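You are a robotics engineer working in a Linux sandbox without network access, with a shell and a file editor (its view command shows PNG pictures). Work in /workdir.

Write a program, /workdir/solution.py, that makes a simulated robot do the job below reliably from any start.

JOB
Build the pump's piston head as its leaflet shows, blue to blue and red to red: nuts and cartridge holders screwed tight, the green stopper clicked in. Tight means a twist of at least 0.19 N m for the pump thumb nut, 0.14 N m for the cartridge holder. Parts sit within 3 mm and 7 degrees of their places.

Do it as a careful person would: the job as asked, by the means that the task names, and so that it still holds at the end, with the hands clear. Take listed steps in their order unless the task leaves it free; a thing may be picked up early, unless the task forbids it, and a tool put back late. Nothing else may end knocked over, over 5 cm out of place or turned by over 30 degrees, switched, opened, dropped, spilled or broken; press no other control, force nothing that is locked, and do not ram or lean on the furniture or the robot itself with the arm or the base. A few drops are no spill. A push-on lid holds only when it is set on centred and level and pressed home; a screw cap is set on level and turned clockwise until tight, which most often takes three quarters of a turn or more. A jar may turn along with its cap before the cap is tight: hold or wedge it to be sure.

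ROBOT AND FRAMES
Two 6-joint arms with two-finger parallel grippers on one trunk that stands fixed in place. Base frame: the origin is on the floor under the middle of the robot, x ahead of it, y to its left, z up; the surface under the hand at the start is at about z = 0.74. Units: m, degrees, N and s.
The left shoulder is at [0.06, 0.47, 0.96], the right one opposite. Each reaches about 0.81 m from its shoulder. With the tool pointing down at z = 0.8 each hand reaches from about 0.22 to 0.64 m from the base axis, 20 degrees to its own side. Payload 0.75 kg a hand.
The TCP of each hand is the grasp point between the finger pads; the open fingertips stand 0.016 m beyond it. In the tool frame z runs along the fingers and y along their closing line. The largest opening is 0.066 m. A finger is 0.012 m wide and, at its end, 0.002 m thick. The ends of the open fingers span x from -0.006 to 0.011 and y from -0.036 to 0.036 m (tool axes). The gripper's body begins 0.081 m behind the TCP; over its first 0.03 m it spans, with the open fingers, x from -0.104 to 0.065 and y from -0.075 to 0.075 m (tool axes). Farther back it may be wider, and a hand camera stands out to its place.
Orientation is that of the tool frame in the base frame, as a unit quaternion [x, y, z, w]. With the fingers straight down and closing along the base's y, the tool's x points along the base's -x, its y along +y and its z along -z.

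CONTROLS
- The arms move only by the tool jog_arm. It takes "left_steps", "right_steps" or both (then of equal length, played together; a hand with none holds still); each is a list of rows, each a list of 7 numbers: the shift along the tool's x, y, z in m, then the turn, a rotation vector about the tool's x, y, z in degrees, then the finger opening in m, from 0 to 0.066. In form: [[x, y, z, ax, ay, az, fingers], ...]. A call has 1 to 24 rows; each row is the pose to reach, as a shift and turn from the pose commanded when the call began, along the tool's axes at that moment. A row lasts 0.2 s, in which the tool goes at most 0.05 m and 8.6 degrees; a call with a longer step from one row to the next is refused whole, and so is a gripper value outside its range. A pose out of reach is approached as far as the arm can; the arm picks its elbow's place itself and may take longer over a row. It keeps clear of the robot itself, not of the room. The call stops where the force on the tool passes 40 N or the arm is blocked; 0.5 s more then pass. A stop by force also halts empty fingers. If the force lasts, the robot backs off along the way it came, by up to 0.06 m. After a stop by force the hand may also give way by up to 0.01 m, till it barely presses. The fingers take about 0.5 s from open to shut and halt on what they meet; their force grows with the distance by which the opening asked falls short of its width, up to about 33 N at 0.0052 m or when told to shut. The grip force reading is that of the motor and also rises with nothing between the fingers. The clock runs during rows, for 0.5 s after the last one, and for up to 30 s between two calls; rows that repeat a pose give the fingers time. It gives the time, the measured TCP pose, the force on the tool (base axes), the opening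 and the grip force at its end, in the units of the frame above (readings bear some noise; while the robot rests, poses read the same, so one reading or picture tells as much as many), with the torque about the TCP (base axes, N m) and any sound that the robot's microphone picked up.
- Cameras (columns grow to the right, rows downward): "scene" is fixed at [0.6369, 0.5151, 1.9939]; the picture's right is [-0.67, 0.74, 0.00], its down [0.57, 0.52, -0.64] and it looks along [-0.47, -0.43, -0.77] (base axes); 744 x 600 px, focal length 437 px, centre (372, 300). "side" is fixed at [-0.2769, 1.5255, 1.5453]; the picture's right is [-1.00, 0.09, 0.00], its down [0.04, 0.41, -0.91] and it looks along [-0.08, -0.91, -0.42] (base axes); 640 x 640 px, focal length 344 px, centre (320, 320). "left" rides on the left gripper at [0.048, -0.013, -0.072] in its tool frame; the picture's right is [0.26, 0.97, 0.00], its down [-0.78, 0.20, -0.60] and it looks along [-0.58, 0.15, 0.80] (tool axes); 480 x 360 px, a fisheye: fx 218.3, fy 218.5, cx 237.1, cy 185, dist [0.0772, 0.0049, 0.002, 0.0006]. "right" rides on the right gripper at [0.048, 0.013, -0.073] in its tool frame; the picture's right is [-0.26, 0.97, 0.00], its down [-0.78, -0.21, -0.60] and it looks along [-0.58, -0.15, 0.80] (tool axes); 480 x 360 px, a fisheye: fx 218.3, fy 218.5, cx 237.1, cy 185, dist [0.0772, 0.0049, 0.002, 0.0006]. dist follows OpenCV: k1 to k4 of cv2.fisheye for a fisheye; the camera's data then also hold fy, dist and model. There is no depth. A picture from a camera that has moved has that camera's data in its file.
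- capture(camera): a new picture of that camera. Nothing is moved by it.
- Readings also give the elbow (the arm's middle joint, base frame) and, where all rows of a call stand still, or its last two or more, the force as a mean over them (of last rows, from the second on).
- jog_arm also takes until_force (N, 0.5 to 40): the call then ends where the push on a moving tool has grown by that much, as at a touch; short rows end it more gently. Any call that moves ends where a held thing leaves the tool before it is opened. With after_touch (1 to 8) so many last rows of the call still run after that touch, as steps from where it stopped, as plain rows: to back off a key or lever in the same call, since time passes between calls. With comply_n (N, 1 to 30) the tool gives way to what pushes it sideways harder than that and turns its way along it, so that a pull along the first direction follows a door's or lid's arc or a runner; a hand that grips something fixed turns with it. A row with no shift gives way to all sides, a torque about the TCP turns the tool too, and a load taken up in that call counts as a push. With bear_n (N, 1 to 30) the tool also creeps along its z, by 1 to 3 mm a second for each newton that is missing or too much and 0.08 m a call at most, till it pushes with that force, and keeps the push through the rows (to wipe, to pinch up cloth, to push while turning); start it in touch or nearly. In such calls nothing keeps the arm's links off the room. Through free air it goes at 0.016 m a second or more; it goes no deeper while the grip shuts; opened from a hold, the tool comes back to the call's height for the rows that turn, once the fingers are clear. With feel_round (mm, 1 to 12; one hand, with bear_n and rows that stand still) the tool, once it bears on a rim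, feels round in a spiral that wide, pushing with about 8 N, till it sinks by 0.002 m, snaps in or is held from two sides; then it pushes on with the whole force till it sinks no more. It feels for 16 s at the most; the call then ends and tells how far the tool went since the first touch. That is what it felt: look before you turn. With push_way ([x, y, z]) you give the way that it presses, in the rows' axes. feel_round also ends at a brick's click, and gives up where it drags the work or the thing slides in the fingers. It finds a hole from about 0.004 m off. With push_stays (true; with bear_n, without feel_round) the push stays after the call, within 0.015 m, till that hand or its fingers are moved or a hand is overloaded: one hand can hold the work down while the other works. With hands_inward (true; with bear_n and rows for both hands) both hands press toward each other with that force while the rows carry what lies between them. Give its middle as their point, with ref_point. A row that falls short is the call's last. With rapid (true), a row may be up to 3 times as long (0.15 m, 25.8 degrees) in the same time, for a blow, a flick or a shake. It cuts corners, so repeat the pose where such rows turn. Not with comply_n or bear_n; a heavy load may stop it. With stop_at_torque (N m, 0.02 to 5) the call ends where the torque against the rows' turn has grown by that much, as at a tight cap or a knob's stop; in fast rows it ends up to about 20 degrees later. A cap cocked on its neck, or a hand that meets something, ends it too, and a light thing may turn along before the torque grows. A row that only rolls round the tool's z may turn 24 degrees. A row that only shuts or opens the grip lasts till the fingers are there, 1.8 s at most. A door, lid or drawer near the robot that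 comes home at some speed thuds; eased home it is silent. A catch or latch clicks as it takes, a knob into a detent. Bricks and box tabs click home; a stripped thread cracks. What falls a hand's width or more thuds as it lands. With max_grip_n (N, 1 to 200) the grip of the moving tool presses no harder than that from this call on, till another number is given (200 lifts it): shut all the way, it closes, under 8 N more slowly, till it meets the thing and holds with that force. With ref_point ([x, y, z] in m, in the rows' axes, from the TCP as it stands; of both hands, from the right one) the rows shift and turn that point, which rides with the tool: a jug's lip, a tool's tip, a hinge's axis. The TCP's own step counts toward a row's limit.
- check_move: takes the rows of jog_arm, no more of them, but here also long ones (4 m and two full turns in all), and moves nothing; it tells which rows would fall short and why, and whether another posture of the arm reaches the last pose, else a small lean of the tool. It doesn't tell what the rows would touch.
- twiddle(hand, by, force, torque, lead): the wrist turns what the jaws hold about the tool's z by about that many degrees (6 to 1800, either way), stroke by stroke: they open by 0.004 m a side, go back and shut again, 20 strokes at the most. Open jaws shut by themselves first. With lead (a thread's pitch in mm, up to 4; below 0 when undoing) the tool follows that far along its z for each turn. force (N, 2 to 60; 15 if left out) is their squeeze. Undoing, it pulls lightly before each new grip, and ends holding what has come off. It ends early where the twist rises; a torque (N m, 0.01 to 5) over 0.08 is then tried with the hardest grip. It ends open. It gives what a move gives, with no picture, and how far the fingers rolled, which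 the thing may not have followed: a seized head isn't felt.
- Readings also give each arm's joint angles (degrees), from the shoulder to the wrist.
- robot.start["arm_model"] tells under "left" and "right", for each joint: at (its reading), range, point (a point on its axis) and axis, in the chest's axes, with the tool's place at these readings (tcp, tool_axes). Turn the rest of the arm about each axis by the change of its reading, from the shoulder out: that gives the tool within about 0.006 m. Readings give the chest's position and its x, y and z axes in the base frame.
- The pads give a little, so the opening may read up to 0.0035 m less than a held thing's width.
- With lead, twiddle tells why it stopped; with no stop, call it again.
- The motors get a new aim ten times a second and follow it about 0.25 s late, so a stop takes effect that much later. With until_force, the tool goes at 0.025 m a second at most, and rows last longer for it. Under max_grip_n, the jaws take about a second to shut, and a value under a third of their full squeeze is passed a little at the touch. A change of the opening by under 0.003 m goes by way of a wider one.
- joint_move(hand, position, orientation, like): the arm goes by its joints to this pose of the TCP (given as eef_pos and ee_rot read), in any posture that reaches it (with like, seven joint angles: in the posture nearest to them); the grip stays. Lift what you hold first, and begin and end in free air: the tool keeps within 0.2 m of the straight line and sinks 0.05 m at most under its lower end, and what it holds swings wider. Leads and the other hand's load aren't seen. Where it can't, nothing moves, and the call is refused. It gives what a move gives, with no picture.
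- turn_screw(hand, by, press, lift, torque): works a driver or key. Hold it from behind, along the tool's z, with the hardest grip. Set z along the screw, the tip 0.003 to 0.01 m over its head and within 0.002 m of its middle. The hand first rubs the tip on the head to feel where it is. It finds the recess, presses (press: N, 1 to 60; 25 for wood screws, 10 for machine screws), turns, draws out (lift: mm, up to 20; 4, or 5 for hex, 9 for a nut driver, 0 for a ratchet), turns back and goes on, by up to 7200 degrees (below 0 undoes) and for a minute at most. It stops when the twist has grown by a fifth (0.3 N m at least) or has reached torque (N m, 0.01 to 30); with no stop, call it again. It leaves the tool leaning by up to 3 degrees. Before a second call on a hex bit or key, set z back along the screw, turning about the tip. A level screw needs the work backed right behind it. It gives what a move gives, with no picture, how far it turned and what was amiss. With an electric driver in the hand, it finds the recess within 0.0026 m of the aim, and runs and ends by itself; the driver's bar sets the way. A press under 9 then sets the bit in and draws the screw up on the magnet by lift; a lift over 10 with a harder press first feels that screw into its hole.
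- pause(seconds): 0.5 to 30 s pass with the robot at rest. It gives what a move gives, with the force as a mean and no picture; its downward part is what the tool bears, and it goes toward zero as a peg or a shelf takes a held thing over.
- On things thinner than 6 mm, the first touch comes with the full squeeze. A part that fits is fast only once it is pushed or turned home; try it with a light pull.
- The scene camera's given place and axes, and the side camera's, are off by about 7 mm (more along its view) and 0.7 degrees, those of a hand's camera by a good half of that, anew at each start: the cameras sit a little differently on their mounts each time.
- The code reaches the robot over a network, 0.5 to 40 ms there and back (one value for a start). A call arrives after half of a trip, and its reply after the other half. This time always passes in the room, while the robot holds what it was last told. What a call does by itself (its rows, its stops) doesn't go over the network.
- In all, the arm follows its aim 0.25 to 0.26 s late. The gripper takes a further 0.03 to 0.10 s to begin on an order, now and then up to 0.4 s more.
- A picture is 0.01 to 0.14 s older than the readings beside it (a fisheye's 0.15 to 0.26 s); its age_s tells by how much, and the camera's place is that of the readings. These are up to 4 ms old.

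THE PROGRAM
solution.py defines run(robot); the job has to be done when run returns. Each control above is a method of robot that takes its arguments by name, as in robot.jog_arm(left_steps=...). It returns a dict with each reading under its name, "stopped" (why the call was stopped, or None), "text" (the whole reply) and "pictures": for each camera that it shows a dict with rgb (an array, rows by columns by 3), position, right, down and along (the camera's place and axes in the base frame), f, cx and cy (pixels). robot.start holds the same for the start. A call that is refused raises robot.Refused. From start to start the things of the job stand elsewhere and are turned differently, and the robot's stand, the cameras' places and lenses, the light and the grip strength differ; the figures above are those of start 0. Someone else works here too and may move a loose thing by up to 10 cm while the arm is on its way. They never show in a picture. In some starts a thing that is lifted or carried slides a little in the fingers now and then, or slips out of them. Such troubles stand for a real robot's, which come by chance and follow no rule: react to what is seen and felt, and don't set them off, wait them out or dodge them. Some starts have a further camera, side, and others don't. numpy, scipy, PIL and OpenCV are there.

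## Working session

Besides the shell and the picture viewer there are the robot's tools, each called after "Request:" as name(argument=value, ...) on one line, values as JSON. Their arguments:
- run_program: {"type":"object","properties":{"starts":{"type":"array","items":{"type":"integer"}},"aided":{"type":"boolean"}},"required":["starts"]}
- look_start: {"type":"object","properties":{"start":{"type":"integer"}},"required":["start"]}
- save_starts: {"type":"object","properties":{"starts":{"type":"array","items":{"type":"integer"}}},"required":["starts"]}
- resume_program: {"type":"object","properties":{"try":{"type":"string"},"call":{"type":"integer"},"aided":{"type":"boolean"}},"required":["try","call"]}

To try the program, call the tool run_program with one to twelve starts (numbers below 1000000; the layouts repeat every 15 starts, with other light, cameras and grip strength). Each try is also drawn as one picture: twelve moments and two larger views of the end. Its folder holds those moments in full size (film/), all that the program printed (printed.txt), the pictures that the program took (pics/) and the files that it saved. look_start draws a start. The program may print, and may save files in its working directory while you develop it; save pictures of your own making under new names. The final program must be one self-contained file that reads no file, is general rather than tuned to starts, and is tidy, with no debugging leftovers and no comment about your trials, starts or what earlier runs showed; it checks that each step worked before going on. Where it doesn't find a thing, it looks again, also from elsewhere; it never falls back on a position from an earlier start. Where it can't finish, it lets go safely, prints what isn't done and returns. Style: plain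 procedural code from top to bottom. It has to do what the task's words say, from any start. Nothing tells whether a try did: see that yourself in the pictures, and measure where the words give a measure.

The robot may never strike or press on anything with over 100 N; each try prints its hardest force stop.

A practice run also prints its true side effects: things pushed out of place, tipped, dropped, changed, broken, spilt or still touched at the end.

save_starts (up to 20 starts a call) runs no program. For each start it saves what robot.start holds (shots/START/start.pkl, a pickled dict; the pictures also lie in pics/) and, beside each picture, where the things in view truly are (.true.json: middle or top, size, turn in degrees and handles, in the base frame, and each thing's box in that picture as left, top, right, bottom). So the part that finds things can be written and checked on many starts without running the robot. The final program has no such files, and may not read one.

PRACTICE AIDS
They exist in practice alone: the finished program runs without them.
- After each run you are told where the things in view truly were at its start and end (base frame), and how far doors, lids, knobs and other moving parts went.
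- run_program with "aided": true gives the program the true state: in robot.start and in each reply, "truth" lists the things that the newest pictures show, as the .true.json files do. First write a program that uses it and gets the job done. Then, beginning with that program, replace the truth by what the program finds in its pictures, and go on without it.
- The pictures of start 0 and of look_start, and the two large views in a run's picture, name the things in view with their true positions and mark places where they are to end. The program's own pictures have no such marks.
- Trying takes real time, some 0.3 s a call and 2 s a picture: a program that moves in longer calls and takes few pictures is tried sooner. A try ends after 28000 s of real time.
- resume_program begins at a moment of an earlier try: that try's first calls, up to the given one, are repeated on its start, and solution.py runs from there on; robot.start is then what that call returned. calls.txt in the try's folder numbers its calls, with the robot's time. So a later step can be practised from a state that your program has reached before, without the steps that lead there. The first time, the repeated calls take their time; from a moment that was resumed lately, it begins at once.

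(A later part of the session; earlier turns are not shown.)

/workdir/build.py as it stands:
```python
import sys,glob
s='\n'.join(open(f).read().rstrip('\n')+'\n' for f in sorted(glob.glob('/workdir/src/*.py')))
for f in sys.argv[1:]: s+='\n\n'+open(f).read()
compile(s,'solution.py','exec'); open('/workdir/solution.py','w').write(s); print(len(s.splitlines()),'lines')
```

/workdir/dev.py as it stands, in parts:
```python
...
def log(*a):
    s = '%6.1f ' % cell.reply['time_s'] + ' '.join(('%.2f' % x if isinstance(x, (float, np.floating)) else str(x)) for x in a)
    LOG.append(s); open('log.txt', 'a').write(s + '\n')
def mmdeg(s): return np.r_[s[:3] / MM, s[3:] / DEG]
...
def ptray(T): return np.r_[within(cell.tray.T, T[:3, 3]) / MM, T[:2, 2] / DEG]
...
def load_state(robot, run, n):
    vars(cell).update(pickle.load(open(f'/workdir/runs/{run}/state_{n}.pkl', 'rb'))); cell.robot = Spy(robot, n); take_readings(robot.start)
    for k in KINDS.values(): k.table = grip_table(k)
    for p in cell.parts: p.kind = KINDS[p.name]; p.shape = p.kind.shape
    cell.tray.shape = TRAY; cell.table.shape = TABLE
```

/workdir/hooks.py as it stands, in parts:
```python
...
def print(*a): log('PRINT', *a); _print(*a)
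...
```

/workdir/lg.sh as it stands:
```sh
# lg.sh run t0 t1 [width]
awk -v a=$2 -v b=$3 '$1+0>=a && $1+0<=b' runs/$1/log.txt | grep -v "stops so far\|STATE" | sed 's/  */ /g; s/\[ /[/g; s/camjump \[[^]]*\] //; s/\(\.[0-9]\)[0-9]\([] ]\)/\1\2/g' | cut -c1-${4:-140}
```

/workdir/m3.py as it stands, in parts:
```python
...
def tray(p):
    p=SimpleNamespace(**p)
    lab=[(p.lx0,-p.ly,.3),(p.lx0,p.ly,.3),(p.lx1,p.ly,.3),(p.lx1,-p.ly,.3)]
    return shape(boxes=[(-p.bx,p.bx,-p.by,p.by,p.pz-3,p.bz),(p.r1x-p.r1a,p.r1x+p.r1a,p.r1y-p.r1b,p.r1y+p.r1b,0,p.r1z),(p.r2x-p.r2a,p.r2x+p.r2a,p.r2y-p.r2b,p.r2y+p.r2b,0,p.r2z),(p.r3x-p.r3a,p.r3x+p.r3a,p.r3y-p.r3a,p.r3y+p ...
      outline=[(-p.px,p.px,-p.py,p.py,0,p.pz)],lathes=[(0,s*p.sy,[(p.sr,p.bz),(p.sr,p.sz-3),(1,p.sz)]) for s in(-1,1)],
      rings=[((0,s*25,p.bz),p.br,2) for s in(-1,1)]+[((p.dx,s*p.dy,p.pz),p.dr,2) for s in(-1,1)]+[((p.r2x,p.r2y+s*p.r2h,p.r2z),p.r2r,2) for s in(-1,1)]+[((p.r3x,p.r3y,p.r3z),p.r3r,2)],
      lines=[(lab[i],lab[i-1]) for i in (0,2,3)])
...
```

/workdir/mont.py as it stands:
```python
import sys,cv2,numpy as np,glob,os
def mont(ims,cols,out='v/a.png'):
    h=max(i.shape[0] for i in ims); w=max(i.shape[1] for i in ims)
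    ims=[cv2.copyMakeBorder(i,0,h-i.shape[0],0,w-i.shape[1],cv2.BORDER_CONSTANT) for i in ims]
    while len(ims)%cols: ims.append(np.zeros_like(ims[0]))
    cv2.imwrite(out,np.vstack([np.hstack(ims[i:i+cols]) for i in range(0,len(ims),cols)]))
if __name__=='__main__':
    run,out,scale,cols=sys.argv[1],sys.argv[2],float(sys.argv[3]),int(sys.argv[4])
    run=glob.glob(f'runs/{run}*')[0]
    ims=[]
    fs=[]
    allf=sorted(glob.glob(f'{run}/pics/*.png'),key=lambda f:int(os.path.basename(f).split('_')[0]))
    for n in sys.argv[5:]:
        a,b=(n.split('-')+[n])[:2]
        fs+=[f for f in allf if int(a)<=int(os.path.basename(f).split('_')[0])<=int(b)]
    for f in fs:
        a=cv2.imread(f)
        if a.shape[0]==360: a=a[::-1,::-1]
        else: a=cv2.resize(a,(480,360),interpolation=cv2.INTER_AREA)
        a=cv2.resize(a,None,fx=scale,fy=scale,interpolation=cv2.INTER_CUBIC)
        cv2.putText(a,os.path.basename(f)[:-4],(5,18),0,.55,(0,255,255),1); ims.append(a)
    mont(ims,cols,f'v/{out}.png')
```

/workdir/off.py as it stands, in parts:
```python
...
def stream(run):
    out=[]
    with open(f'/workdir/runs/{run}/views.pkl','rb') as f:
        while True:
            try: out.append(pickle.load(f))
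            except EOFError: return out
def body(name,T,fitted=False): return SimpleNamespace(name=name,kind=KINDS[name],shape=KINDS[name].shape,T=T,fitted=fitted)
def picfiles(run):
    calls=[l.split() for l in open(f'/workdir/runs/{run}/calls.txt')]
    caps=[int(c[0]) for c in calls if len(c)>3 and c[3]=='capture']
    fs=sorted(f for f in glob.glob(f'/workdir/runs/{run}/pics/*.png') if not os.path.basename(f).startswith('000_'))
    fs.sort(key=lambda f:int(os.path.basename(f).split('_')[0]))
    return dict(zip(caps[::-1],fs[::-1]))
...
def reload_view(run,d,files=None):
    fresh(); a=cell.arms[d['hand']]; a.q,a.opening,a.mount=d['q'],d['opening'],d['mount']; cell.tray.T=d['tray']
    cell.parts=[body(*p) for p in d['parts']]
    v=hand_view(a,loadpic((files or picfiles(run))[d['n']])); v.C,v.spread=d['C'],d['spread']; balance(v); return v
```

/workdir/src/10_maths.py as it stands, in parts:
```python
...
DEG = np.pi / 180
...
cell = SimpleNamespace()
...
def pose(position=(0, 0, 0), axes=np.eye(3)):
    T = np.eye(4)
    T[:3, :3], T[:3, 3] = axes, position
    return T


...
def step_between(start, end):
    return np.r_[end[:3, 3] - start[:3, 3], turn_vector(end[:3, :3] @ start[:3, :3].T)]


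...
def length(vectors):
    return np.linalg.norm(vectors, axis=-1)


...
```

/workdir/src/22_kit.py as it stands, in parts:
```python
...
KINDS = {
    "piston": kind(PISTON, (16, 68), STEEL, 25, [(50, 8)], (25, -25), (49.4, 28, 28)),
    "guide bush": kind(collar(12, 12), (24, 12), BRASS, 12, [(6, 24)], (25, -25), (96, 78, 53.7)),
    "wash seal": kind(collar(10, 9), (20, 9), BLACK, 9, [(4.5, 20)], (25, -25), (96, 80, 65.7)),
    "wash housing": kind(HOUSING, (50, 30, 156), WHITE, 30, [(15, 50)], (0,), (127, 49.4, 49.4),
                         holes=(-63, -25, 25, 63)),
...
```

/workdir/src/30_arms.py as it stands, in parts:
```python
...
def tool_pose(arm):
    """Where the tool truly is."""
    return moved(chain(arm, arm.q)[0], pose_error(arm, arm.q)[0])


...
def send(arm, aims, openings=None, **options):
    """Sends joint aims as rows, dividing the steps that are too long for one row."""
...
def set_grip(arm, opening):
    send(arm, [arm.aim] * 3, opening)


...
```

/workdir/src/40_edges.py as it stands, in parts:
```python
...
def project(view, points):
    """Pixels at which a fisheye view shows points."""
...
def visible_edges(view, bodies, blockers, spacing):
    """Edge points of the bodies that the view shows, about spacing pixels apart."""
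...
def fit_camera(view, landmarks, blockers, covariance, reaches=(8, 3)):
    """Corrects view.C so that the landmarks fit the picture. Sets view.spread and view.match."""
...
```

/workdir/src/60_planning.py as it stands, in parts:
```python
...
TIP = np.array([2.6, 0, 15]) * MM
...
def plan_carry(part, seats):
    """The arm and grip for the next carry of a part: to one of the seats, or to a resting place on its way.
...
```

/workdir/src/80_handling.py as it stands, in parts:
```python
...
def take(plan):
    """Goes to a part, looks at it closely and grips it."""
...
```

```bash
cd /workdir && sed 's/  */ /g; s/\[ /[/g' runs/019_start56/log.txt | cut -c1-150 | tail -62
```

```text
 299.7 down q [25.93 56.99 42.07 29.11 65.88 -81.4 ] lag [0.02 2.7 1.05 -0.48 -0.04 -0.36] F [16.7 7.2 -3.3] z 97.93
 300.6 down q [25.9 56.98 41.92 29.1 65.93 -81.1 ] lag [-0.01 1.69 0.9 -0.49 0.01 -0.06] F [-10.5 -5.3 -4.9] z 98.93
 301.5 down q [25.91 56.96 42.27 29.02 65.69 -81.29] lag [-0.01 0.67 1.25 -0.57 -0.24 -0.25] F [-10. -5.5 -2.4] z 97.01
 302.5 down q [25.91 57.89 42.3 29.11 65.6 -81.49] lag [-0. 0.6 1.27 -0.48 -0.32 -0.45] F [-5.2 -1.8 -0.4] z 86.76
 303.4 down q [25.9 58.79 42.28 29.21 65.58 -81.19] lag [-0.01 0.5 1.26 -0.38 -0.34 -0.15] F [-9.8 -4.6 -1.8] z 77.02
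 304.4 down q [25.92 59.85 42.38 29.11 65.45 -81.2 ] lag [0. 0.56 1.36 -0.48 -0.47 -0.16] F [-11.3 -4.9 -1.6] z 64.57
 305.5 T the right arm was stopped: it fell short
 305.5 jump q [25.95 59.83 40.99 29.02 66.47 -80.69] lag [0.04 7.54 -0.04 -0.57 0.55 0.35] F [21.6 9.5 -15.2] z 72.50
 306.5 pause q [25.95 59.78 40.98 29.02 66.49 -80.7 ] lag [0.03 7.49 -0.05 -0.57 0.56 0.34] F [30.5 14. -14.6] z 73.09
 307.6 pause q [25.95 59.71 41. 29. 66.49 -80.69] lag [0.03 7.42 -0.02 -0.59 0.57 0.35] F [29.9 14.2 -15. ] z 73.69
 308.6 pause q [25.96 59.66 40.99 29. 66.5 -80.69] lag [0.04 7.37 -0.04 -0.59 0.58 0.35] F [30.1 14.3 -15. ] z 74.28
 308.6 TEXT 241 jog_arm stops so far: 1, the hardest at 40 N
 308.6 TEXT 241 jog_arm stopped in row 2 (right hand): the force on the tool passed its limit at 40 N (the readings are from after the stop); the comm
 309.4 guess [81.94 -208.05 69.83 1.19 30.14] F [-12.3 -6. -3.3] w 49.6
 309.4 T the right arm was stopped: stopped in row 2 (right hand): the force on the tool passed its limit at 40 N (the readings are from after the sto
 309.4 in q [25.93 59.56 41.91 29.01 66.44 -80.89] lag [0.09 1.81 0.47 -0.02 0.08 -0.01] F [-12.3 -6. -3.3] z 69.83
 309.4 TEXT 242 pause stops so far: 1, the hardest at 40 N
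 310.9 pause q [25.94 59.61 41.67 29. 66.47 -80.91] lag [0.1 1.86 0.23 -0.03 0.11 -0.02] F [-12.9 -6.7 -2.6] z 70.66
 310.9 model [0.28 3.27 0.95 0.22 0.37 0.23] [-0.1 0.35 -0.02 -0.26 -0.21 -0.25]
 310.9 TEXT 243 jog_arm stops so far: 1, the hardest at 40 N
 312.3 in q [25.95 55.8 50.56 28.83 66.07 -80.8 ] lag [0.11 4.04 0.12 -0.21 -0.28 0.09] F [16.8 7.9 -8.7] z 59.94
 312.3 TEXT 244 pause stops so far: 1, the hardest at 40 N
 313.8 pause q [25.95 55.74 50.59 28.82 66.17 -80.8 ] lag [0.11 3.99 0.14 -0.21 -0.18 0.09] F [12.6 6.5 -7.8] z 60.35
 313.8 model [0.28 3.2 0.95 0.22 0.37 0.23] [-0.1 0.33 -0.02 -0.26 -0.21 -0.25]
 313.8 TEXT 245 jog_arm stops so far: 1, the hardest at 40 N
 315.2 in q [25.94 49.87 59.53 28.91 66.04 -81.1 ] lag [0.1 4.11 0.08 -0.12 -0.31 -0.21] F [15.5 7.5 -7.8] z 71.75
 315.2 TEXT 246 pause stops so far: 1, the hardest at 40 N
 316.7 pause q [25.94 49.77 59.7 28.92 66.02 -81.09] lag [0.1 4.01 0.26 -0.11 -0.33 -0.2 ] F [14. 6.2 -7. ] z 71.85
 316.7 model [0.28 3.11 0.95 0.22 0.37 0.23] [-0.1 0.29 -0.02 -0.26 -0.21 -0.25]
 316.7 TEXT 247 jog_arm stops so far: 1, the hardest at 40 N
 318.0 in q [25.95 43.54 68.68 28.9 66.07 -81. ] lag [0.1 3.78 0.24 -0.14 -0.28 -0.11] F [13.2 6.4 -7.2] z 85.45
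 318.0 TEXT 248 pause stops so far: 1, the hardest at 40 N
 319.6 pause q [25.94 43.47 68.77 28.92 66.09 -81. ] lag [0.1 3.71 0.33 -0.11 -0.26 -0.11] F [12.9 5.8 -8. ] z 85.72
 319.6 model [0.28 2.99 0.95 0.22 0.37 0.23] [-0.1 0.25 -0.02 -0.26 -0.21 -0.25]
 319.6 TEXT 249 jog_arm stops so far: 1, the hardest at 40 N
 320.9 in q [25.98 37.41 77.36 28.91 66.17 -81. ] lag [0.14 3.65 -0.08 -0.13 -0.18 -0.11] F [10.6 5.9 -6.6] z 98.35
 320.9 TEXT 250 pause stops so far: 1, the hardest at 40 N
 322.4 pause q [25.98 37.32 77.49 28.91 66.18 -80.99] lag [0.14 3.56 0.04 -0.13 -0.17 -0.1 ] F [8.6 5.3 -6.5] z 98.55
 322.4 model [0.28 2.85 0.95 0.22 0.37 0.23] [-0.1 0.2 -0.02 -0.26 -0.21 -0.25]
 322.4 TEXT 251 jog_arm stops so far: 1, the hardest at 40 N
 323.8 in q [26.01 31.38 86.3 28.91 66.21 -81. ] lag [0.17 3.62 -0.14 -0.12 -0.14 -0.11] F [10.1 4.3 -7.3] z 107.57
 323.8 TEXT 252 pause stops so far: 1, the hardest at 40 N
 325.3 pause q [26. 31.32 86.39 28.91 66.28 -80.99] lag [0.16 3.56 -0.06 -0.13 -0.07 -0.11] F [8.6 4.7 -7.1] z 107.69
 325.3 model [0.28 2.7 0.95 0.22 0.37 0.23] [-0.1 0.15 -0.02 -0.26 -0.21 -0.25]
 325.3 TEXT 253 jog_arm stops so far: 1, the hardest at 40 N
 326.6 in q [25.98 25.23 95.19 28.91 66.17 -80.99] lag [0.14 3.47 -0.25 -0.13 -0.18 -0.1 ] F [9.3 4.6 -6.3] z 116.17
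 326.6 TEXT 254 pause stops so far: 1, the hardest at 40 N
 328.2 pause q [25.98 25.1 95.36 28.92 66.18 -80.99] lag [0.14 3.34 -0.08 -0.12 -0.18 -0.1 ] F [8.7 4.5 -6. ] z 116.46
 328.2 model [0.28 2.54 0.95 0.22 0.37 0.23] [-0.1 0.09 -0.02 -0.26 -0.21 -0.25]
 328.2 TEXT 255 jog_arm stops so far: 1, the hardest at 40 N
 329.5 in q [26. 18.93 104.01 28.9 66.2 -81.1 ] lag [0.16 3.18 -0.43 -0.14 -0.16 -0.21] F [8.1 4.7 -6.8] z 124.07
 329.5 TEXT 256 pause stops so far: 1, the hardest at 40 N
 331.1 pause q [25.99 18.85 104.13 28.9 66.2 -81.09] lag [0.15 3.09 -0.31 -0.13 -0.16 -0.2 ] F [9.1 4.6 -6.7] z 124.18
 331.1 model [0.28 2.35 0.95 0.22 0.37 0.23] [-0.1 0.02 -0.02 -0.26 -0.21 -0.25]
 331.1 TEXT 257 jog_arm stops so far: 1, the hardest at 40 N
 332.4 out q [25.97 25.79 91.21 28.89 66.4 -80.9 ] lag [0.13 1.03 0.26 -0.15 0.05 -0.02] F [-8.8 -3.5 -2.6] z 129.85
 332.4 TEXT 258 jog_arm stops so far: 1, the hardest at 40 N
 333.9 out q [25.96 35. 77.7 28.89 66.49 -81.09] lag [0.12 1.24 0.25 -0.14 0.14 -0.21] F [-10. -5.3 -1.8] z 118.16
 333.9 TEXT 259 jog_arm stops so far: 1, the hardest at 40 N
 335.3 out q [25.93 43.89 64.59 28.92 66.51 -81. ] lag [0.09 1.13 0.64 -0.12 0.16 -0.12] F [-11.1 -6.1 -2.3] z 103.74
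 335.3 TEXT 260 jog_arm stops so far: 1, the hardest at 40 N
 336.6 out q [25.92 53. 51.05 28.73 66.45 -80.99] lag [0.08 1.25 0.6 -0.31 0.1 -0.1 ] F [-14.9 -6.7 -2.5] z 86.42
```

```bash
cd /workdir && sed 's/  */ /g; s/\[ /[/g' runs/019_start56/log.txt | grep "start\| up \|pause q\|model" | head -20 | awk '{print $1,$2,$5,$6,$12,$13,$18,$19,$20,$21,$22,$23}'
```

```text
277.4 start 64.75 41.59 [-0.13 0.46 F [6.6 1.7 7. ] z
277.4 model 0.95 0.22 -0.26 -0.21      
278.3 up 64.8 41.49 [-0.12 1.51 F [-7.9 -5.2 0.2] z 15.74
279.2 up 64.77 41.5 [-0.08 2.48 F [-4.2 -2.2 -2.8] z 15.81
280.2 up 64.76 41.27 [-0.05 3.47 F [-2.7 -1.2 -7.4] z 16.81
281.1 up 64.16 41.8 3.87 0.78 [7.1 3.7 -8.2] z 20.52 
282.1 up 63.54 41.32 4.25 0.29 [1.8 1. -8.8] z 29.89 
283.6 pause 63.48 41.2 [-0.04 4.19 F [1.5 1.3 -8.7] z 31.18
284.5 up 62.17 41.4 3.88 0.37 [19.6 9.8 -7.7] z 44.43 
286.1 pause 61.97 41.54 [-0.03 3.68 F [19. 9.6 -7.3] z 45.85
287.0 up 60.95 41.7 [-0.01 3.67 F [18.6 9. -6.7] z 55.97
288.5 pause 60.86 41.73 3.57 0.71 [13.4 7.8 -7.4] z 56.77 
289.6 up 60.27 41.37 [-0. 3.98 F [19.8 8.1 -6.5] z 65.34
291.1 pause 59.92 41.7 [0. 3.63 F [18. 8.6 -6.8] z 67.46
292.0 up 59.55 41.22 [0. 4.26 F [3.9 1.4 -7.2] z 73.95
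293.6 pause 59.47 41.2 4.18 0.17 [7. 3.9 -8.2] z 75.07 
294.7 up 58.53 40.95 4.24 -0.08 [20.1 9.6 -6.5] z 86.96 
296.2 pause 58.34 41.11 4.05 0.09 [19.4 9.1 -5.9] z 88.28 
297.2 up 57.13 41.49 3.84 0.47 [18.4 9.6 -6.3] z 99.65 
298.7 pause 57.04 41.57 3.75 0.55 [18.4 8.6 -6.2] z 100.16 
```

```bash
cd /workdir && bash lg.sh 018_start48 925 934 170; echo; bash lg.sh 018_start47 280 306 170
```

```text
 925.4 steer [0.2 -0.3 -1.7 1.1 0.7 0.1] F [-7. -5.1 1.2] w 13.6
 926.7 press [3.0 1.7 112.1 1.1 -1.6] F [-10.3 -8.6 0.1] w 13.6
 927.6 press [1.7 1.9 111.1 1.5 -1.4] F [-14.8 -12.5 1.2] w 13.6
 928.5 press [1.7 1.9 111.0 2.0 -1.3] F [-14.5 -10.4 0.7] w 13.6
 929.6 guess [4.6 -0.5 161.1 18.3 32.2] F [9.8 8.1 -2.5] w 13.6
 929.6 PRINT Looking again, as the right arm was stopped: it fell short.
 933.7 hold v81 cam 0.68/260 fits 0.76/0.6 0.74/0.6 0.74/0.6 moved [-0.0 1.1 -0.2 1.2 0.0 0.0] at [-154.8 3.8 32.0 -0.7 -1.9]

 282.3 see v40 cam 0.75/471 fits 0.83/0.8 0.83/0.8 moved [-0.7 -1.4 0.6 -0.0 -0.1 0.0]
 282.3 TAKE pump head left cost 3.2 direct True from [-120.7 -119.4 0.6 -0.1 0.0] lean 35 q [-41. 64. 44. -37. 68. 92.] to [0. 0.]
 293.2 see v41 cam 0.83/183 fits 0.78/0.7 0.78/0.7 moved [0.6 0.6 -0.4 -0.1 0.2 0.0]
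 294.9 glide [-0.3 -0.0 0.4 0.0 -0.2 -0.7] F [2.6 -2.9 2.7] w 65.9
 296.2 gripped 33 N [-0.8 -0.1 1.5 -0.3 0.1 -0.6] F [-7.7 7.5 5.6] w 49.6
 297.3 TEXT 231 jog_arm stopped in row 5 (left hand): the force on the tool passed its limit at 40 N (the readings are from after the stop); the commanded pose is now the
 298.7 guess [-130.3 -99.2 74.6 -20.2 -24.3] F [5.2 -2.5 -1.3] w 49.6
 298.7 PRINT Looking again, as the left arm was stopped: stopped in row 5 (left hand): the force on the tool passed its limit at 40 N (the readings are from after the sto
 299.8 guess [-131.5 -98.2 84.2 -20.5 -24.1] F [12.2 -10.8 -7.1] w 49.6
 299.8 PRINT Looking again, as the left arm was stopped: it fell short.
 304.1 hold v42 cam 0.97/66 fits 0.71/0.6 0.72/0.6 0.72/0.6 moved [-0.2 -0.3 -0.1 -0.0 0.1 -0.0] at [-119.7 -119.5 28.5 -0.3 0.1]
 306.0 glide [-2.0 2.5 -4.7 0.4 0.2 -0.9] F [-11.4 10.4 1.8] w 49.6
 306.0 hold v43 cam 0.88/55 fits 0.69/0.6 0.70/0.6 0.70/0.6 moved [-0.0 -0.0 0.0 -0.0 0.1 -0.0] at [-121.2 -115.4 0.6 0.1 -0.4]
```

```bash
cd /workdir && cat > x1.py <<'EOF'
def run(robot):
    load_state(robot, '018_start56', 207)
    name = 'pump head'; seat = cell.tray.T @ pose((0, 0, KINDS[name].seat_z))
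    part = [p for p in cell.parts if p.name == name][0]
    plan = plan_carry(part, [seat]); take(plan); arm = plan.arm
    def show(tag): log(tag, 'q', arm.q[1:3] / DEG, 'lag', (arm.q - arm.aim)[1:3] / DEG, 'F', np.array(cell.reply[arm.hand + '_contact_force']), 'z', ptray(tool_pose(arm) @ pose(TIP))[2])
    def to(aim, n):
        a0 = arm.aim
        try: send(arm, [a0 + (aim - a0) * (i + 1) / n for i in range(n)])
        except Trouble as t: log('T', str(t)[25:60])
    global guess_aim
    g0 = guess_aim
    guess_aim = lambda arm: g0(arm) if cell.reply['stopped'] else None
    base = arm.aim.copy(); e = np.eye(6)[1] * DEG
    for loaded in (1, 0):
        for n in (12, 12, 8, 8, 6, 6, 4, 4, 3) if loaded else (6, 4, 4, 3, 3):
            to(base - 12 * e, n); show('up %d' % n)
            to(base - 1 * e, 8); show('  down')
        to(base, 2); set_grip(arm, 0.066)
EOF
python3 build.py dev.py hooks.py x1.py
```

```text
1821 lines
```

Request:
resume_program(try="018_start56", call=207)

```text
start 56: the program ran to its end; ended at 335 s after 37 calls; force stops 8, the hardest at 40 N; side effects: none; picture: runs/020_start56/film.png
truly, at the start (base frame, m): pump piston middle [0.44, 0.4, 0.78], turned -90.0 degrees; guide bush middle [0.338, 0.084, 0.752], turned -89.0 degrees; wash seal middle [0.404, 0.292, 0.75], turned -79.0 degrees; piston seal middle [0.276, 0.227, 0.744], turned -8.0 degrees; pump piston middle [0.44, 0.35, 0.78], turned -90.0 degrees; guide bush middle [0.383, 0.429, 0.752], turned -151.0 degrees; wash seal middle [0.353, 0.522, 0.744], turned 174.0 degrees; piston seal middle [0.413, 0.206, 0.75], turned -95.0 degrees; wash housing middle [0.54, 0.325, 0.761], turned -90.0 degrees; pump head middle [0.578, -0.114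, 0.767], turned 94.0 degrees; inlet check cartridge middle [0.348, -0.033, 0.762], turned -169.0 degrees; outlet check cartridge middle [0.342, -0.115, 0.762], turned 81.0 degrees; pump thumb nut middle [0.395, -0.213, 0.754], turned -85.0 degrees; cartridge holder middle [0.511, -0.121, 0.765], turned 36.0 degrees; pump thumb nut middle [0.322, 0.175, 0.754], turned -1.0 degrees; cartridge holder middle [0.269, 0.137, 0.759], turned 68.0 degrees
truly, at the end (base frame, m): pump piston middle [0.505, 0.075, 0.808], turned -125.0 degrees; piston seal middle [0.505, 0.075, 0.83], turned -73.0 degrees; pump piston middle [0.505, 0.125, 0.808], turned -143.0 degrees; piston seal middle [0.505, 0.125, 0.83], turned -90.0 degrees; wash housing middle [0.505, 0.101, 0.811], turned -90.0 degrees; pump head middle [0.578, -0.112, 0.767], turned 94.0 degrees; inlet check cartridge middle [0.348, -0.033, 0.762], turned -169.0 degrees; outlet check cartridge middle [0.342, -0.115, 0.762], turned 81.0 degrees; pump thumb nut middle [0.395, -0.213, 0.754], turned -85.0 degrees; cartridge holder middle [0.511, -0.121, 0.765], turned 36.0 degrees; pump thumb nut middle [0.322, 0.175, 0.754], turned -1.0 degrees; cartridge holder middle [0.269, 0.137, 0.759], turned 68.0 degrees; purge stopper middle [0.313, -0.08, 0.776], turned -54.0 degrees; piston head leaflet middle [0.736, 0.029, 0.873], turned -93.0 degrees; pump drive block middle [0.505, 0.1, 0.809], turned -90.0 degrees; pump kit tray middle [0.455, 0.1, 0.752], turned -90.0 degrees
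```

```bash
cd /workdir && sed 's/  */ /g; s/\[ /[/g' runs/020_start56/log.txt | grep " up \| T \|down" | cut -c1-110
```

```text
 279.9 T : stopped in row 11 (right hand): t
 279.9 up 12 q [64.01 40.5 ] lag [1.81 0.47] F [-15.5 -8. -1.2] z 28.57
 282.0 down q [64.29 41.39] lag [0.94 0.93] F [-10.8 -5.7 3.1] z 21.68
 284.6 T : stopped in row 11 (right hand): t
 284.6 up 12 q [63.94 40.79] lag [1.81 0.47] F [-14.9 -7.7 -2. ] z 28.80
 286.8 down q [64.59 40.78] lag [1.25 0.32] F [-11.4 -5. 3. ] z 21.69
 288.8 T : stopped in row 8 (right hand): th
 288.8 up 8 q [64.53 40.64] lag [1.81 0.47] F [-14.7 -6.8 -1.6] z 22.88
 290.9 down q [64.78 40.47] lag [1.44 0.01] F [-15.8 -8.2 0.4] z 21.18
 292.8 T : stopped in row 7 (right hand): th
 292.8 up 8 q [64.51 41.09] lag [1.81 0.47] F [-13.1 -6.9 -1.2] z 20.78
 294.9 down q [64.7 40.97] lag [1.36 0.5 ] F [-16.7 -7.7 1.1] z 19.91
 296.6 T : stopped in row 6 (right hand): th
 296.6 up 6 q [64.61 41.09] lag [1.81 0.47] F [2.9 1.2 -0.3] z 19.89
 298.8 down q [64.68 41.32] lag [1.34 0.85] F [8.5 2.4 1.9] z 17.96
 300.5 T : stopped in row 6 (right hand): th
 300.5 up 6 q [64.6 40.93] lag [1.81 0.47] F [-11.9 -6. -1.7] z 20.34
 302.6 down q [64.72 40.84] lag [1.37 0.37] F [4. 0.7 0.1] z 19.55
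 304.1 T : stopped in row 4 (right hand): th
 304.1 up 4 q [64.57 41.25] lag [1.8 0.47] F [-14.9 -7.6 -0.8] z 18.92
 306.2 down q [64.59 41.21] lag [1.25 0.75] F [-7.2 -5. 0.2] z 18.73
 307.7 T : stopped in row 4 (right hand): th
 307.7 up 4 q [64.53 41.38] lag [1.8 0.47] F [-14. -7. -1.8] z 18.98
 309.9 down q [64.74 41.21] lag [1.4 0.74] F [-14. -7.4 1.5] z 17.78
 311.0 T : stopped in row 3 (right hand): th
 311.0 up 3 q [64.48 41.71] lag [1.8 0.47] F [-12.2 -5.7 -0.9] z 17.96
 313.2 down q [64.59 41.36] lag [1.25 0.9 ] F [-2.8 -1.5 -0.1] z 18.58
 317.4 up 6 q [55.42 41.85] lag [3.08 1.39] F [14.8 8.2 -1.8] z 118.18
 319.7 down q [63.45 42.08] lag [0.11 1.62] F [0.3 -0.7 2.9] z 27.66
 321.1 up 4 q [55.79 41.39] lag [3.45 0.93] F [1. -0.5 -4.8] z 116.23
 323.2 down q [64.14 41.39] lag [0.8 0.93] F [-14.9 -7.6 2.1] z 23.95
 324.6 up 4 q [56.07 41.17] lag [3.73 0.71] F [4. 1.9 -4.1] z 114.63
 326.8 down q [64.12 41.28] lag [0.78 0.82] F [-13.7 -6.9 2.4] z 24.54
 327.9 up 3 q [56.23 40.76] lag [3.89 0.3 ] F [-0.2 1. -5. ] z 115.05
 330.1 down q [63.88 41.21] lag [0.53 0.75] F [2.4 0.7 3.2] z 27.62
 331.2 up 3 q [55.09 42.85] lag [2.75 2.39] F [5.3 2.6 -3.5] z 115.82
 333.4 down q [63.41 42.21] lag [0.07 1.75] F [1.7 1.3 2.2] z 27.54
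```

```bash
cd /workdir && t=$(grep "FIT wash housing" runs/018_start51/log.txt | awk '{print $1}'); bash lg.sh 018_start51 $t 999 190 | grep -v "steer\|press\|sink" | head -34
```

```text
 289.7 SEATED wash seal v40 cam 0.79/450 fits 0.55/0.5 0.57/0.5 0.34/0.3 0.33/0.2 0.22/0.1 0.17/0.1 0.25/0.1 [-0.1 -0.1 -0.4 0.4 0.0 -0. ]
 289.7 FIT wash housing 0.00
 289.7 TAKE wash housing left cost 22.6 direct False from [34.7 225.1 0.8 -0.5 -0.2] lean 46 q [-21. 63. 53. -54. 43. 98.] to [-96. 120.]
 299.6 see v41 cam 0.57/96 fits 0.39/0.3 0.76/0.7 moved [-6.3 17.4 2.4 0.4 -0.1 1.9]
 301.4 glide [0.7 -0.1 -1.0 0.0 -0.5 -0.1 ] F [3.4 -0.1 1.6] w 65.8
 303.3 gripped 24 N [0.6 0.0 -0.1 0.0 -0.4 -0.0] F [1.9 -0.6 5.2] w 54.0
 303.3 PRINT Looking again, as the left hand doesn't hold the wash housing.
 348.9 GUIDE wash housing 6 0.3 0.2 [0.0 0.0 50.0 -0.1 0.1 ]
 348.9 STOCK missing [] pump head 0.7 [26 -210 0 0 0]; wash housing 0.7 [35 225 1 0 0]; stopper 0.7 [-97 -399 -6 0 0]; inlet cartridge 0.6 [-248 64 -6 0 0]; outlet cartridge 0.6 [-161 -82 0 
 348.9 TAKE wash housing left cost 22.9 direct False from [35.4 225.1 0.8 -0.4 -0.2] lean 41 q [-22. 63. 50. -44. 43. 90.] to [-96. 120.]
 366.8 see v42 cam 0.61/125 fits 0.36/0.3 0.48/0.4 moved [-3.5 1.7 0.2 -0.1 -0.5 1.5]
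 368.4 glide [6.1 -2.4 20.0 -1.4 -0.9 0.8] F [1.8 3.2 18.1] w 65.0
 371.2 TEXT 272 jog_arm stopped in row 1 (left hand): the force on the tool passed its limit at 40 N (the readings are from after the stop); the commanded pose is now the measured one
 372.0 guess [36.3 225.5 34.9 16.5 -36. ] F [-11. 4.1 0. ] w 53.6
 372.0 gripped 0 N [4.6 -1.4 18.8 -1.4 0.3 0.7 ] F [-11. 4.1 0. ] w 53.6
 372.0 PRINT Looking again, as the left arm was stopped: stopped in row 1 (left hand): the force on the tool passed its limit at 40 N (the readings are from after the stop); the commanded po
 418.1 GUIDE wash housing 6 0.3 0.2 [-0.1 0.1 49.5 -0.1 0.0]
 418.1 STOCK missing [] pump head 0.7 [26 -210 0 0 0]; wash housing 0.8 [46 224 0 -1 0]; stopper 0.7 [-97 -399 -6 0 0]; inlet cartridge 0.6 [-248 64 -6 0 0]; outlet cartridge 0.6 [-161 -83 0
 418.1 TAKE wash housing left cost inf direct True from [45.8 224.2 0.4 -0.6 -0.1 ] lean -46 q [-17. 83. 11. -46. 90. -97.] to [0. 0.]
 418.1 gripped 0 N [-298.2 394.7 201.6 34.2 -49.0 -66.7] F [3.8 -1. 0.9] w 63.6
 418.1 PRINT Looking again, as no hand can get the wash housing to its place.
 472.4 GUIDE wash housing 6 0.3 0.2 [-0.0 0.1 49.8 0.0 0.1]
 472.4 STOCK missing [] pump head 0.7 [26 -210 0 0 0]; wash housing 0.8 [46 224 1 -1 0]; stopper 0.7 [-97 -399 -6 0 0]; inlet cartridge 0.6 [-248 64 -6 0 0]; outlet cartridge 0.6 [-161 -83 0
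 472.4 TAKE wash housing left cost inf direct True from [45.5 224.4 0.6 -0.5 -0.1] lean -46 q [-43. 83. 11. 45. 102. 58.] to [0. 0.]
 472.4 gripped 0 N [-296.4 394.9 201.9 -54.1 -36.4 96.2] F [3.1 0. -0.3] w 63.6
 472.4 PRINT Looking again, as no hand can get the wash housing to its place.
 526.2 GUIDE wash housing 6 0.3 0.2 [0.0 0.1 49.5 0.1 0.1]
 526.2 STOCK missing [] pump head 0.7 [26 -210 0 0 0]; wash housing 0.8 [45 224 1 0 0]; stopper 0.7 [-97 -399 -6 0 0]; inlet cartridge 0.6 [-248 64 -6 0 0]; outlet cartridge 0.6 [-161 -83 0 
 526.2 TAKE wash housing left cost inf direct True from [45.3 224.5 0.7 -0.4 -0.1 ] lean -46 q [-17. 83. 11. -46. 90. -97.] to [0. 0.]
 526.2 gripped 0 N [-296.9 395.5 201.0 34.1 -49.2 -67.0] F [2.9 0.6 -1.1] w 63.6
 526.2 PRINT Looking again, as no hand can get the wash housing to its place.
 578.8 GUIDE wash housing 6 0.3 0.2 [-0.0 0.1 49.9 -0.1 0.1]
 578.8 STOCK missing [] pump head 0.7 [26 -210 0 0 0]; wash housing 0.8 [46 224 1 -1 0]; stopper 0.7 [-97 -399 -6 0 0]; inlet cartridge 0.7 [-248 64 -6 0 0]; outlet cartridge 0.6 [-161 -83 0
 578.8 TAKE wash housing left cost inf direct True from [45.6 224.4 0.5 -0.6 -0.1] lean -46 q [-43. 83. 11. 45. 102. 58.] to [0. 0.]
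```

```bash
cd /workdir && cat off.py d3.py sn.py; python3 sn.py 018_start51 2 0.6 f 41 42
```

```text
# offline helpers: loads src + dev
import glob,pickle,json,os,sys,time
exec('\n'.join(open(f).read() for f in sorted(glob.glob('/workdir/src/*.py'))),globals())
exec(open('/workdir/dev.py').read(),globals())
from mont import mont
def fresh():
    cell.arms = {h: SimpleNamespace(hand=h, shoulder=np.array([.06, .47 * SIDE[h], .96]), fixes=[], lags=np.zeros((2, 6)), asked=WIDEST, load=None, mount=drawn_mount(h)) for h in HANDS}
    cell.tray = SimpleNamespace(T=np.eye(4), shape=TRAY); cell.parts=[]
def rview(r):
    a=cell.arms[r[0]]; a.q=r[1]; a.opening=r[2]; return hand_view(a,r[3])
def recs(n): return pickle.load(open(sorted(glob.glob(f'/workdir/runs/*_start{n}/rec.pkl'))[-1],'rb'))
BASES={0:(505,0),1:(505,0),4:(505,0),7:(505,0),8:(505,0),12:(505,0),2:(555,100),3:(555,50),14:(555,50),5:(555,0),10:(555,0),6:(605,-100),9:(505,-50),11:(505,100),13:(555,-50)}
NAMES = {'pump piston': 'piston', 'pump thumb nut': 'thumb nut', 'inlet check cartridge': 'inlet cartridge', 'outlet check cartridge': 'outlet cartridge', 'purge stopper': 'stopper'}
EXTRA={0:('stopper',.587,-.084,.746),1:('thumb nut',.559,.149,.746),3:('stopper',.46,-.203,.746),6:('stopper',.508,-.5,.74),13:('stopper',.399,-.032,.746)}
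def truth(n):
    th=json.load(open(f'/workdir/shots/{n%15}/pics/000_scene.true.json'))['things']; out=[]
    B=cell.tray.T@inverse(pose((*np.array(BASES[n%15])/1000,.746)))
    if n%15 in EXTRA: e=EXTRA[n%15]; th.append(dict(name=e[0],centre=e[1:],foot_top_z=[e[3]],yaw=0,tilt=0))
    for t in th:
        m=NAMES.get(t['name'],t['name'])
        out.append(SimpleNamespace(name=m,kind=KINDS[m],shape=KINDS[m].shape,fitted=False,tilt=t['tilt'],T=B@pose([*t['centre'][:2],t['foot_top_z'][0]],rot_z((t['yaw']+90)*DEG*bool(KINDS[m].long)))))
    return out
def surveyed(n,redo=False):
    f=f'/tmp/sv{n}.pkl'; R=recs(n); fresh(); views=[]
    if os.path.exists(f) and not redo:
        cell.tray.T,m,Cs=pickle.load(open(f,'rb'))
        for h in HANDS: cell.arms[h].mount=m[h]
        for r,C in zip(R[4:],Cs): v=rview(r); v.C=C; v.located=True; balance(v); views.append(v)
        return views
    fit_mount(cell.arms['left'],[R[0][3],R[1][3]]); fit_mount(cell.arms['right'],[R[2][3],R[3][3]])
    cell.tray.T=find_tray([rview(r) for r in R[:4]])
    for r in R[4:]:
        v=rview(r); locate(v); balance(v); views.append(v)
    pickle.dump((cell.tray.T,{h:cell.arms[h].mount for h in HANDS},[v.C for v in views]),open(f,'wb')); return views
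def stream(run):
    out=[]
    with open(f'/workdir/runs/{run}/views.pkl','rb') as f:
        while True:
            try: out.append(pickle.load(f))
            except EOFError: return out
def body(name,T,fitted=False): return SimpleNamespace(name=name,kind=KINDS[name],shape=KINDS[name].shape,T=T,fitted=fitted)
def picfiles(run):
    calls=[l.split() for l in open(f'/workdir/runs/{run}/calls.txt')]
    caps=[int(c[0]) for c in calls if len(c)>3 and c[3]=='capture']
    fs=sorted(f for f in glob.glob(f'/workdir/runs/{run}/pics/*.png') if not os.path.basename(f).startswith('000_'))
    fs.sort(key=lambda f:int(os.path.basename(f).split('_')[0]))
    return dict(zip(caps[::-1],fs[::-1]))
def loadpic(f):
    p=json.load(open(f[:-3]+'json')); p['rgb']=cv2.imread(f)[...,::-1]; return p
def reload_view(run,d,files=None):
    fresh(); a=cell.arms[d['hand']]; a.q,a.opening,a.mount=d['q'],d['opening'],d['mount']; cell.tray.T=d['tray']
    cell.parts=[body(*p) for p in d['parts']]
    v=hand_view(a,loadpic((files or picfiles(run))[d['n']])); v.C,v.spread=d['C'],d['spread']; balance(v); return v
# false acceptance of see_part / guide check
from off import *
rng=np.random.default_rng(0); Tq=[];Fq=[];G=[];S=[]
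for run in sys.argv[1:]:
    files=picfiles(run)
    for d in stream(run):
        if d['tag']=='hold': continue
        v=reload_view(run,d,files); k=KINDS[d['name']]
        if d['tag']=='see':
            cov=spread((2.5,2.5,.3),(.3,.3,2))+spread_at(v.spread,d['T'][:3,3]-v.C[:3,3])
            f0=fit_part([v],d['name'],d['prior'],cov,[cell.tray]+cell.parts); Tq.append((round(f0.quality,2),d['name'],run,d['nv']))
            for r in (8,12,18,30,50):
                f=fit_part([v],d['name'],shifted(d['T'],r*MM*rot_z(rng.uniform(0,7))[:,0]),cov,[cell.tray]+cell.parts)
                if length((f.T-f0.T)[:3,3])>3*MM: Fq.append((round(f.quality,2),round(f.colouring,2),d['name'],r,round(length((f.T-f0.T)[:3,3])/MM)))
        else:
            y=within(cell.tray.T,d['T'][:3,3])[1]; seat=cell.tray.T@pose((0,min(k.seats,key=lambda s:abs(s-y)),k.seat_z))
            f=fit_seated([v],d['name'],seat,k.release,[cell.tray]+cell.parts); S.append((round(f.quality,2),d['name'],round((f.T-seat)[2,3]/MM,1)))
print(sorted(Tq)[:8]); print(sorted(Fq)[::-1][:14]); print(sorted(S))
import sys,glob,cv2,os
from mont import mont
run=glob.glob(f'runs/{sys.argv[1]}')[0]; cols=int(sys.argv[2]); sc=float(sys.argv[3]); crop=sys.argv[4]=='c'
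fs=sorted(glob.glob(run+'/v*.jpg')); ims=[]
for n in sys.argv[5:]:
    if n[0].isdigit():
        a,b=(n.split('-')+[n])[:2]; sel=[f for f in fs if int(a)<=int(os.path.basename(f)[1:4])<=int(b)]
    else: sel=[f for f in fs if n in os.path.basename(f)]
    for f in sel:
        a=cv2.imread(f)
        if crop: a=a[220:660,240:720]
        a=cv2.resize(a,None,fx=sc,fy=sc,interpolation=cv2.INTER_AREA if sc<1 else cv2.INTER_CUBIC); cv2.putText(a,os.path.basename(f)[1:-4],(4,16),0,.5,(0,255,255),1); ims.append(a)
mont(ims,cols)
```

View /workdir/v/a.png

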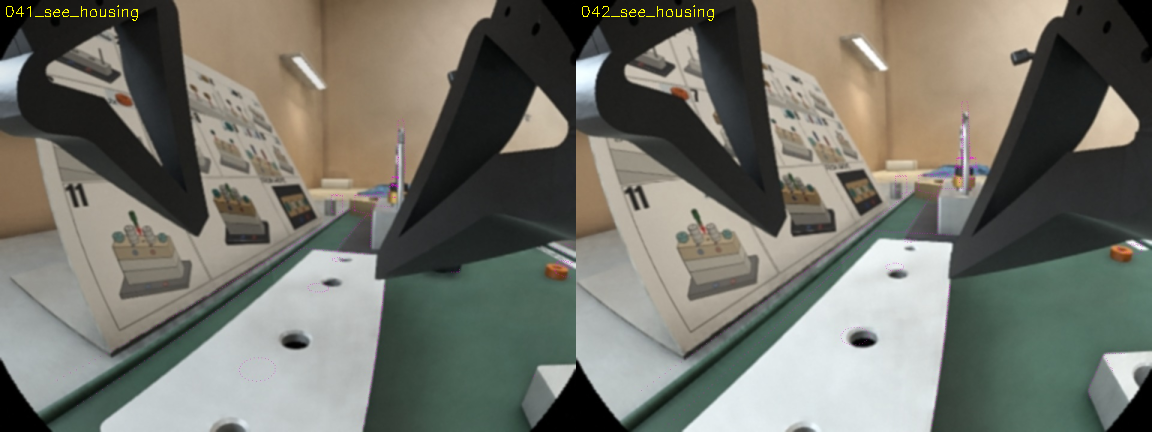

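```bash
cd /workdir && cat > e1.py <<'EOF'
from off import *
run='018_start51'; files=picfiles(run); ims=[]
for d in stream(run):
    if d['nv'] not in (41,42): continue
    v=reload_view(run,d,files)
    print(d['nv'],'jump',mmdeg(step_between(d['C0'],d['C'])),'sd0',mmdeg(np.sqrt(np.diag(d['spread0']))),'sd',mmdeg(np.sqrt(np.diag(d['spread']))))
    b=body(d['name'],d['T']); 
    def draw(v,bs):
        im=cv2.resize(v.image.astype('u1')[...,::-1].copy(),None,fx=2,fy=2,interpolation=cv2.INTER_CUBIC)
        for q in project(v,visible_edges(v,bs,[],3)[0]): cv2.circle(im,(int(q[0]*2+1),int(q[1]*2+1)),1,(255,0,255),-1)
        ims.append(im[::-1,::-1][150:,100:].copy())
    draw(v,[cell.tray,b]+cell.parts)
    v.C=d['C0']; b=body(d['name'],d['prior'])
    fit_camera(v,[cell.tray,b]+cell.parts,[],2*d['spread0'],(16,8,3,3)); print('all',mmdeg(step_between(d['C0'],v.C)),v.match,v.support)
    draw(v,[cell.tray,b]+cell.parts)
mont([cv2.resize(i,None,fx=.75,fy=.75,interpolation=cv2.INTER_AREA) for i in ims],2)
EOF
python3 e1.py
```

```text
41 jump [ 0.53 -0.9   1.52  0.73  0.39  2.61] sd0 [2.05 1.67 1.75 0.87 0.85 1.11] sd [0.5  0.59 0.34 0.1  0.09 0.12]
all [ 1.08 -0.11  1.65 -0.45  0.97  1.79] 0.41365105 239.9176
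42 jump [ 1.34  0.78  0.1   0.87 -0.23 -0.24] sd0 [0.88 0.84 0.83 0.33 0.33 0.32] sd [0.66 0.37 0.23 0.12 0.18 0.15]
all [-0.14 -0.99 -0.69 -0.95  0.62 -0.61] 0.39697325 258.82657
```

View /workdir/v/a.png

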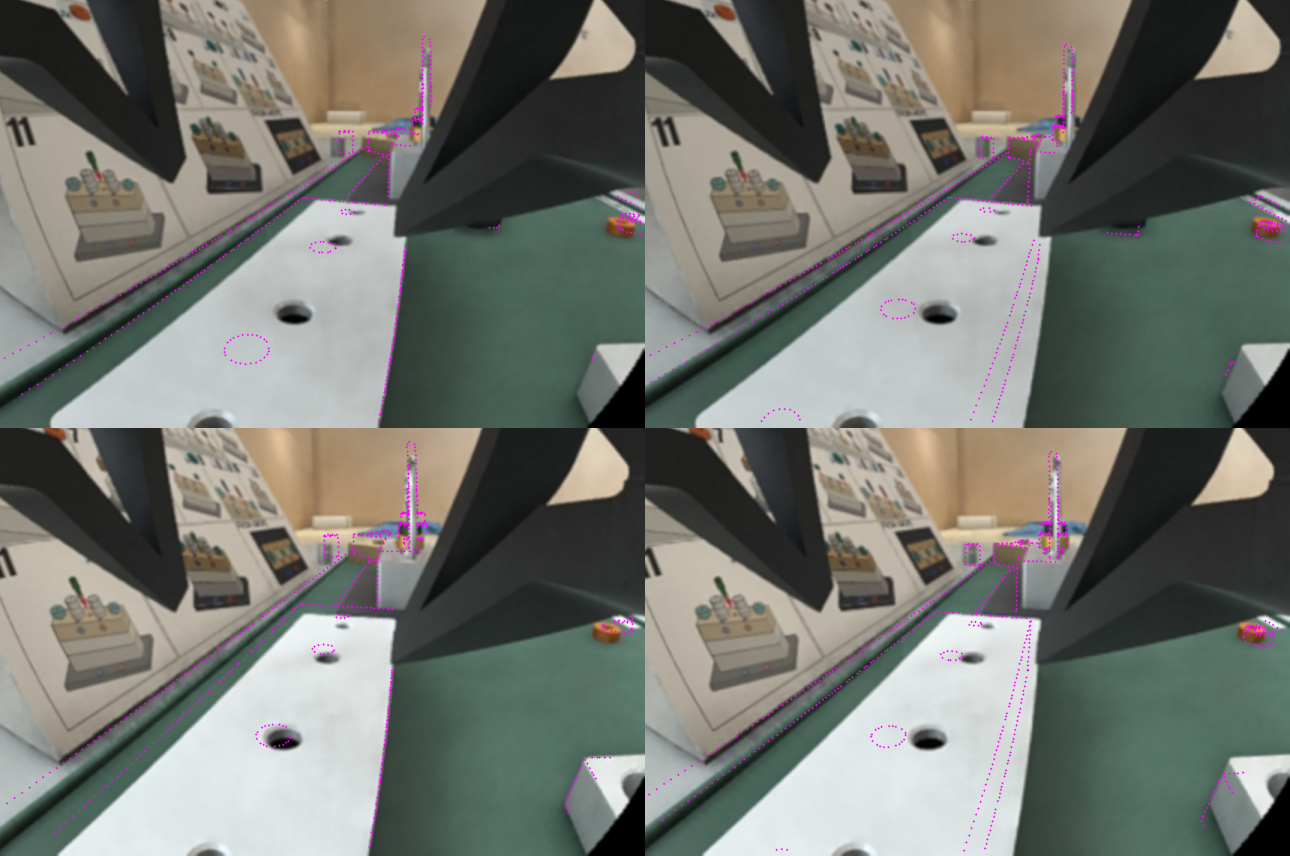

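```bash
cd /workdir && sed -i "s/2\*d\['spread0'\],(16,8,3,3)/spread(6,2),(40,16,8,3,3)/" e1.py && python3 e1.py && cat > e2.py <<'EOF'
from off import *
import glob
rows=[]
for run in sorted(glob.glob('runs/018_*')):
    run=run[5:]
    for d in stream(run):
        j=step_between(d['C0'],d['C']); m=np.sqrt(j@np.linalg.solve(d['spread0'],j))
        rows.append((m,run[-2:],d['nv'],d['tag'],d['name'],mmdeg(j).round(1),(d['q']/DEG).round()))
rows.sort(key=lambda r:-r[0]); print(len(rows),np.percentile([r[0] for r in rows],(50,90,99)))
for r in rows[:8]: print('%.1f'%r[0],*r[1:])
rows.sort(key=lambda r:-length(r[5][:3]))
for r in rows[:8]: print('%.1f'%r[0],*r[1:])
EOF
python3 e2.py
```

```text
41 jump [ 0.53 -0.9   1.52  0.73  0.39  2.61] sd0 [2.05 1.67 1.75 0.87 0.85 1.11] sd [0.5  0.59 0.34 0.1  0.09 0.12]
all [9.9  7.51 6.37 0.25 0.63 0.37] 0.64333177 370.5591
42 jump [ 1.34  0.78  0.1   0.87 -0.23 -0.24] sd0 [0.88 0.84 0.83 0.33 0.33 0.32] sd [0.66 0.37 0.23 0.12 0.18 0.15]
all [ 7.47  5.88  4.29 -0.14 -0.1  -1.84] 0.66152084 409.4814
567 [1.51 3.31 5.33]
6.6 47 25 see wash housing [ 5.1  2.9  4.3 -0.6  1.2 -0.2] [ -2.  48.  68. -34.  71. 106.]
6.0 45 37 see pump head [ 5.9  2.3  3.2 -0.2  1.7 -0.1] [ 16.  44.  76.  38.  59. -93.]
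5.8 47 57 see thumb nut [ 5.   1.   1.  -0.2  1.1 -0.1] [-16.  29. 108. -42.  37.  91.]
5.8 52 5 see piston [3.1 6.  1.5 0.  0.1 0.4] [-11.  17. 118. -42.  39.  91.]
5.7 45 71 see cartridge holder [ 2.7  2.7  1.6 -0.9  0.9  0.1] [  29.   18.  121.   35.   45. -106.]
5.4 46 5 see piston [ 3.7  5.2 -0.6  0.5  0.1  0.4] [-11.  17. 117. -42.  40.  92.]
5.3 47 2 hold piston [-2.3  4.5 -3.9 -0.3 -0.1 -0.3] [-42.  49.  51.  21.  71. -61.]
5.3 47 21 see wash seal [-4.4  4.8 -0.9  0.1  0.2 -0.2] [-44.  13. 136.  45.  25. -90.]
5.2 45 13 see guide bush [-6.3 -9.9  2.8  2.4 -3.7 -0.6] [  50.   27.  109.   26.   48. -108.]
5.1 52 13 see guide bush [-5.7  4.7 -2.2  0.2 -0.1  0.1] [ -48.   27.  113.   40.   53. -127.]
6.6 47 25 see wash housing [ 5.1  2.9  4.3 -0.6  1.2 -0.2] [ -2.  48.  68. -34.  71. 106.]
6.0 45 37 see pump head [ 5.9  2.3  3.2 -0.2  1.7 -0.1] [ 16.  44.  76.  38.  59. -93.]
5.8 52 5 see piston [3.1 6.  1.5 0.  0.1 0.4] [-11.  17. 118. -42.  39.  91.]
5.3 47 21 see wash seal [-4.4  4.8 -0.9  0.1  0.2 -0.2] [-44.  13. 136.  45.  25. -90.]
5.4 46 5 see piston [ 3.7  5.2 -0.6  0.5  0.1  0.4] [-11.  17. 117. -42.  40.  92.]
5.3 47 2 hold piston [-2.3  4.5 -3.9 -0.3 -0.1 -0.3] [-42.  49.  51.  21.  71. -61.]
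```

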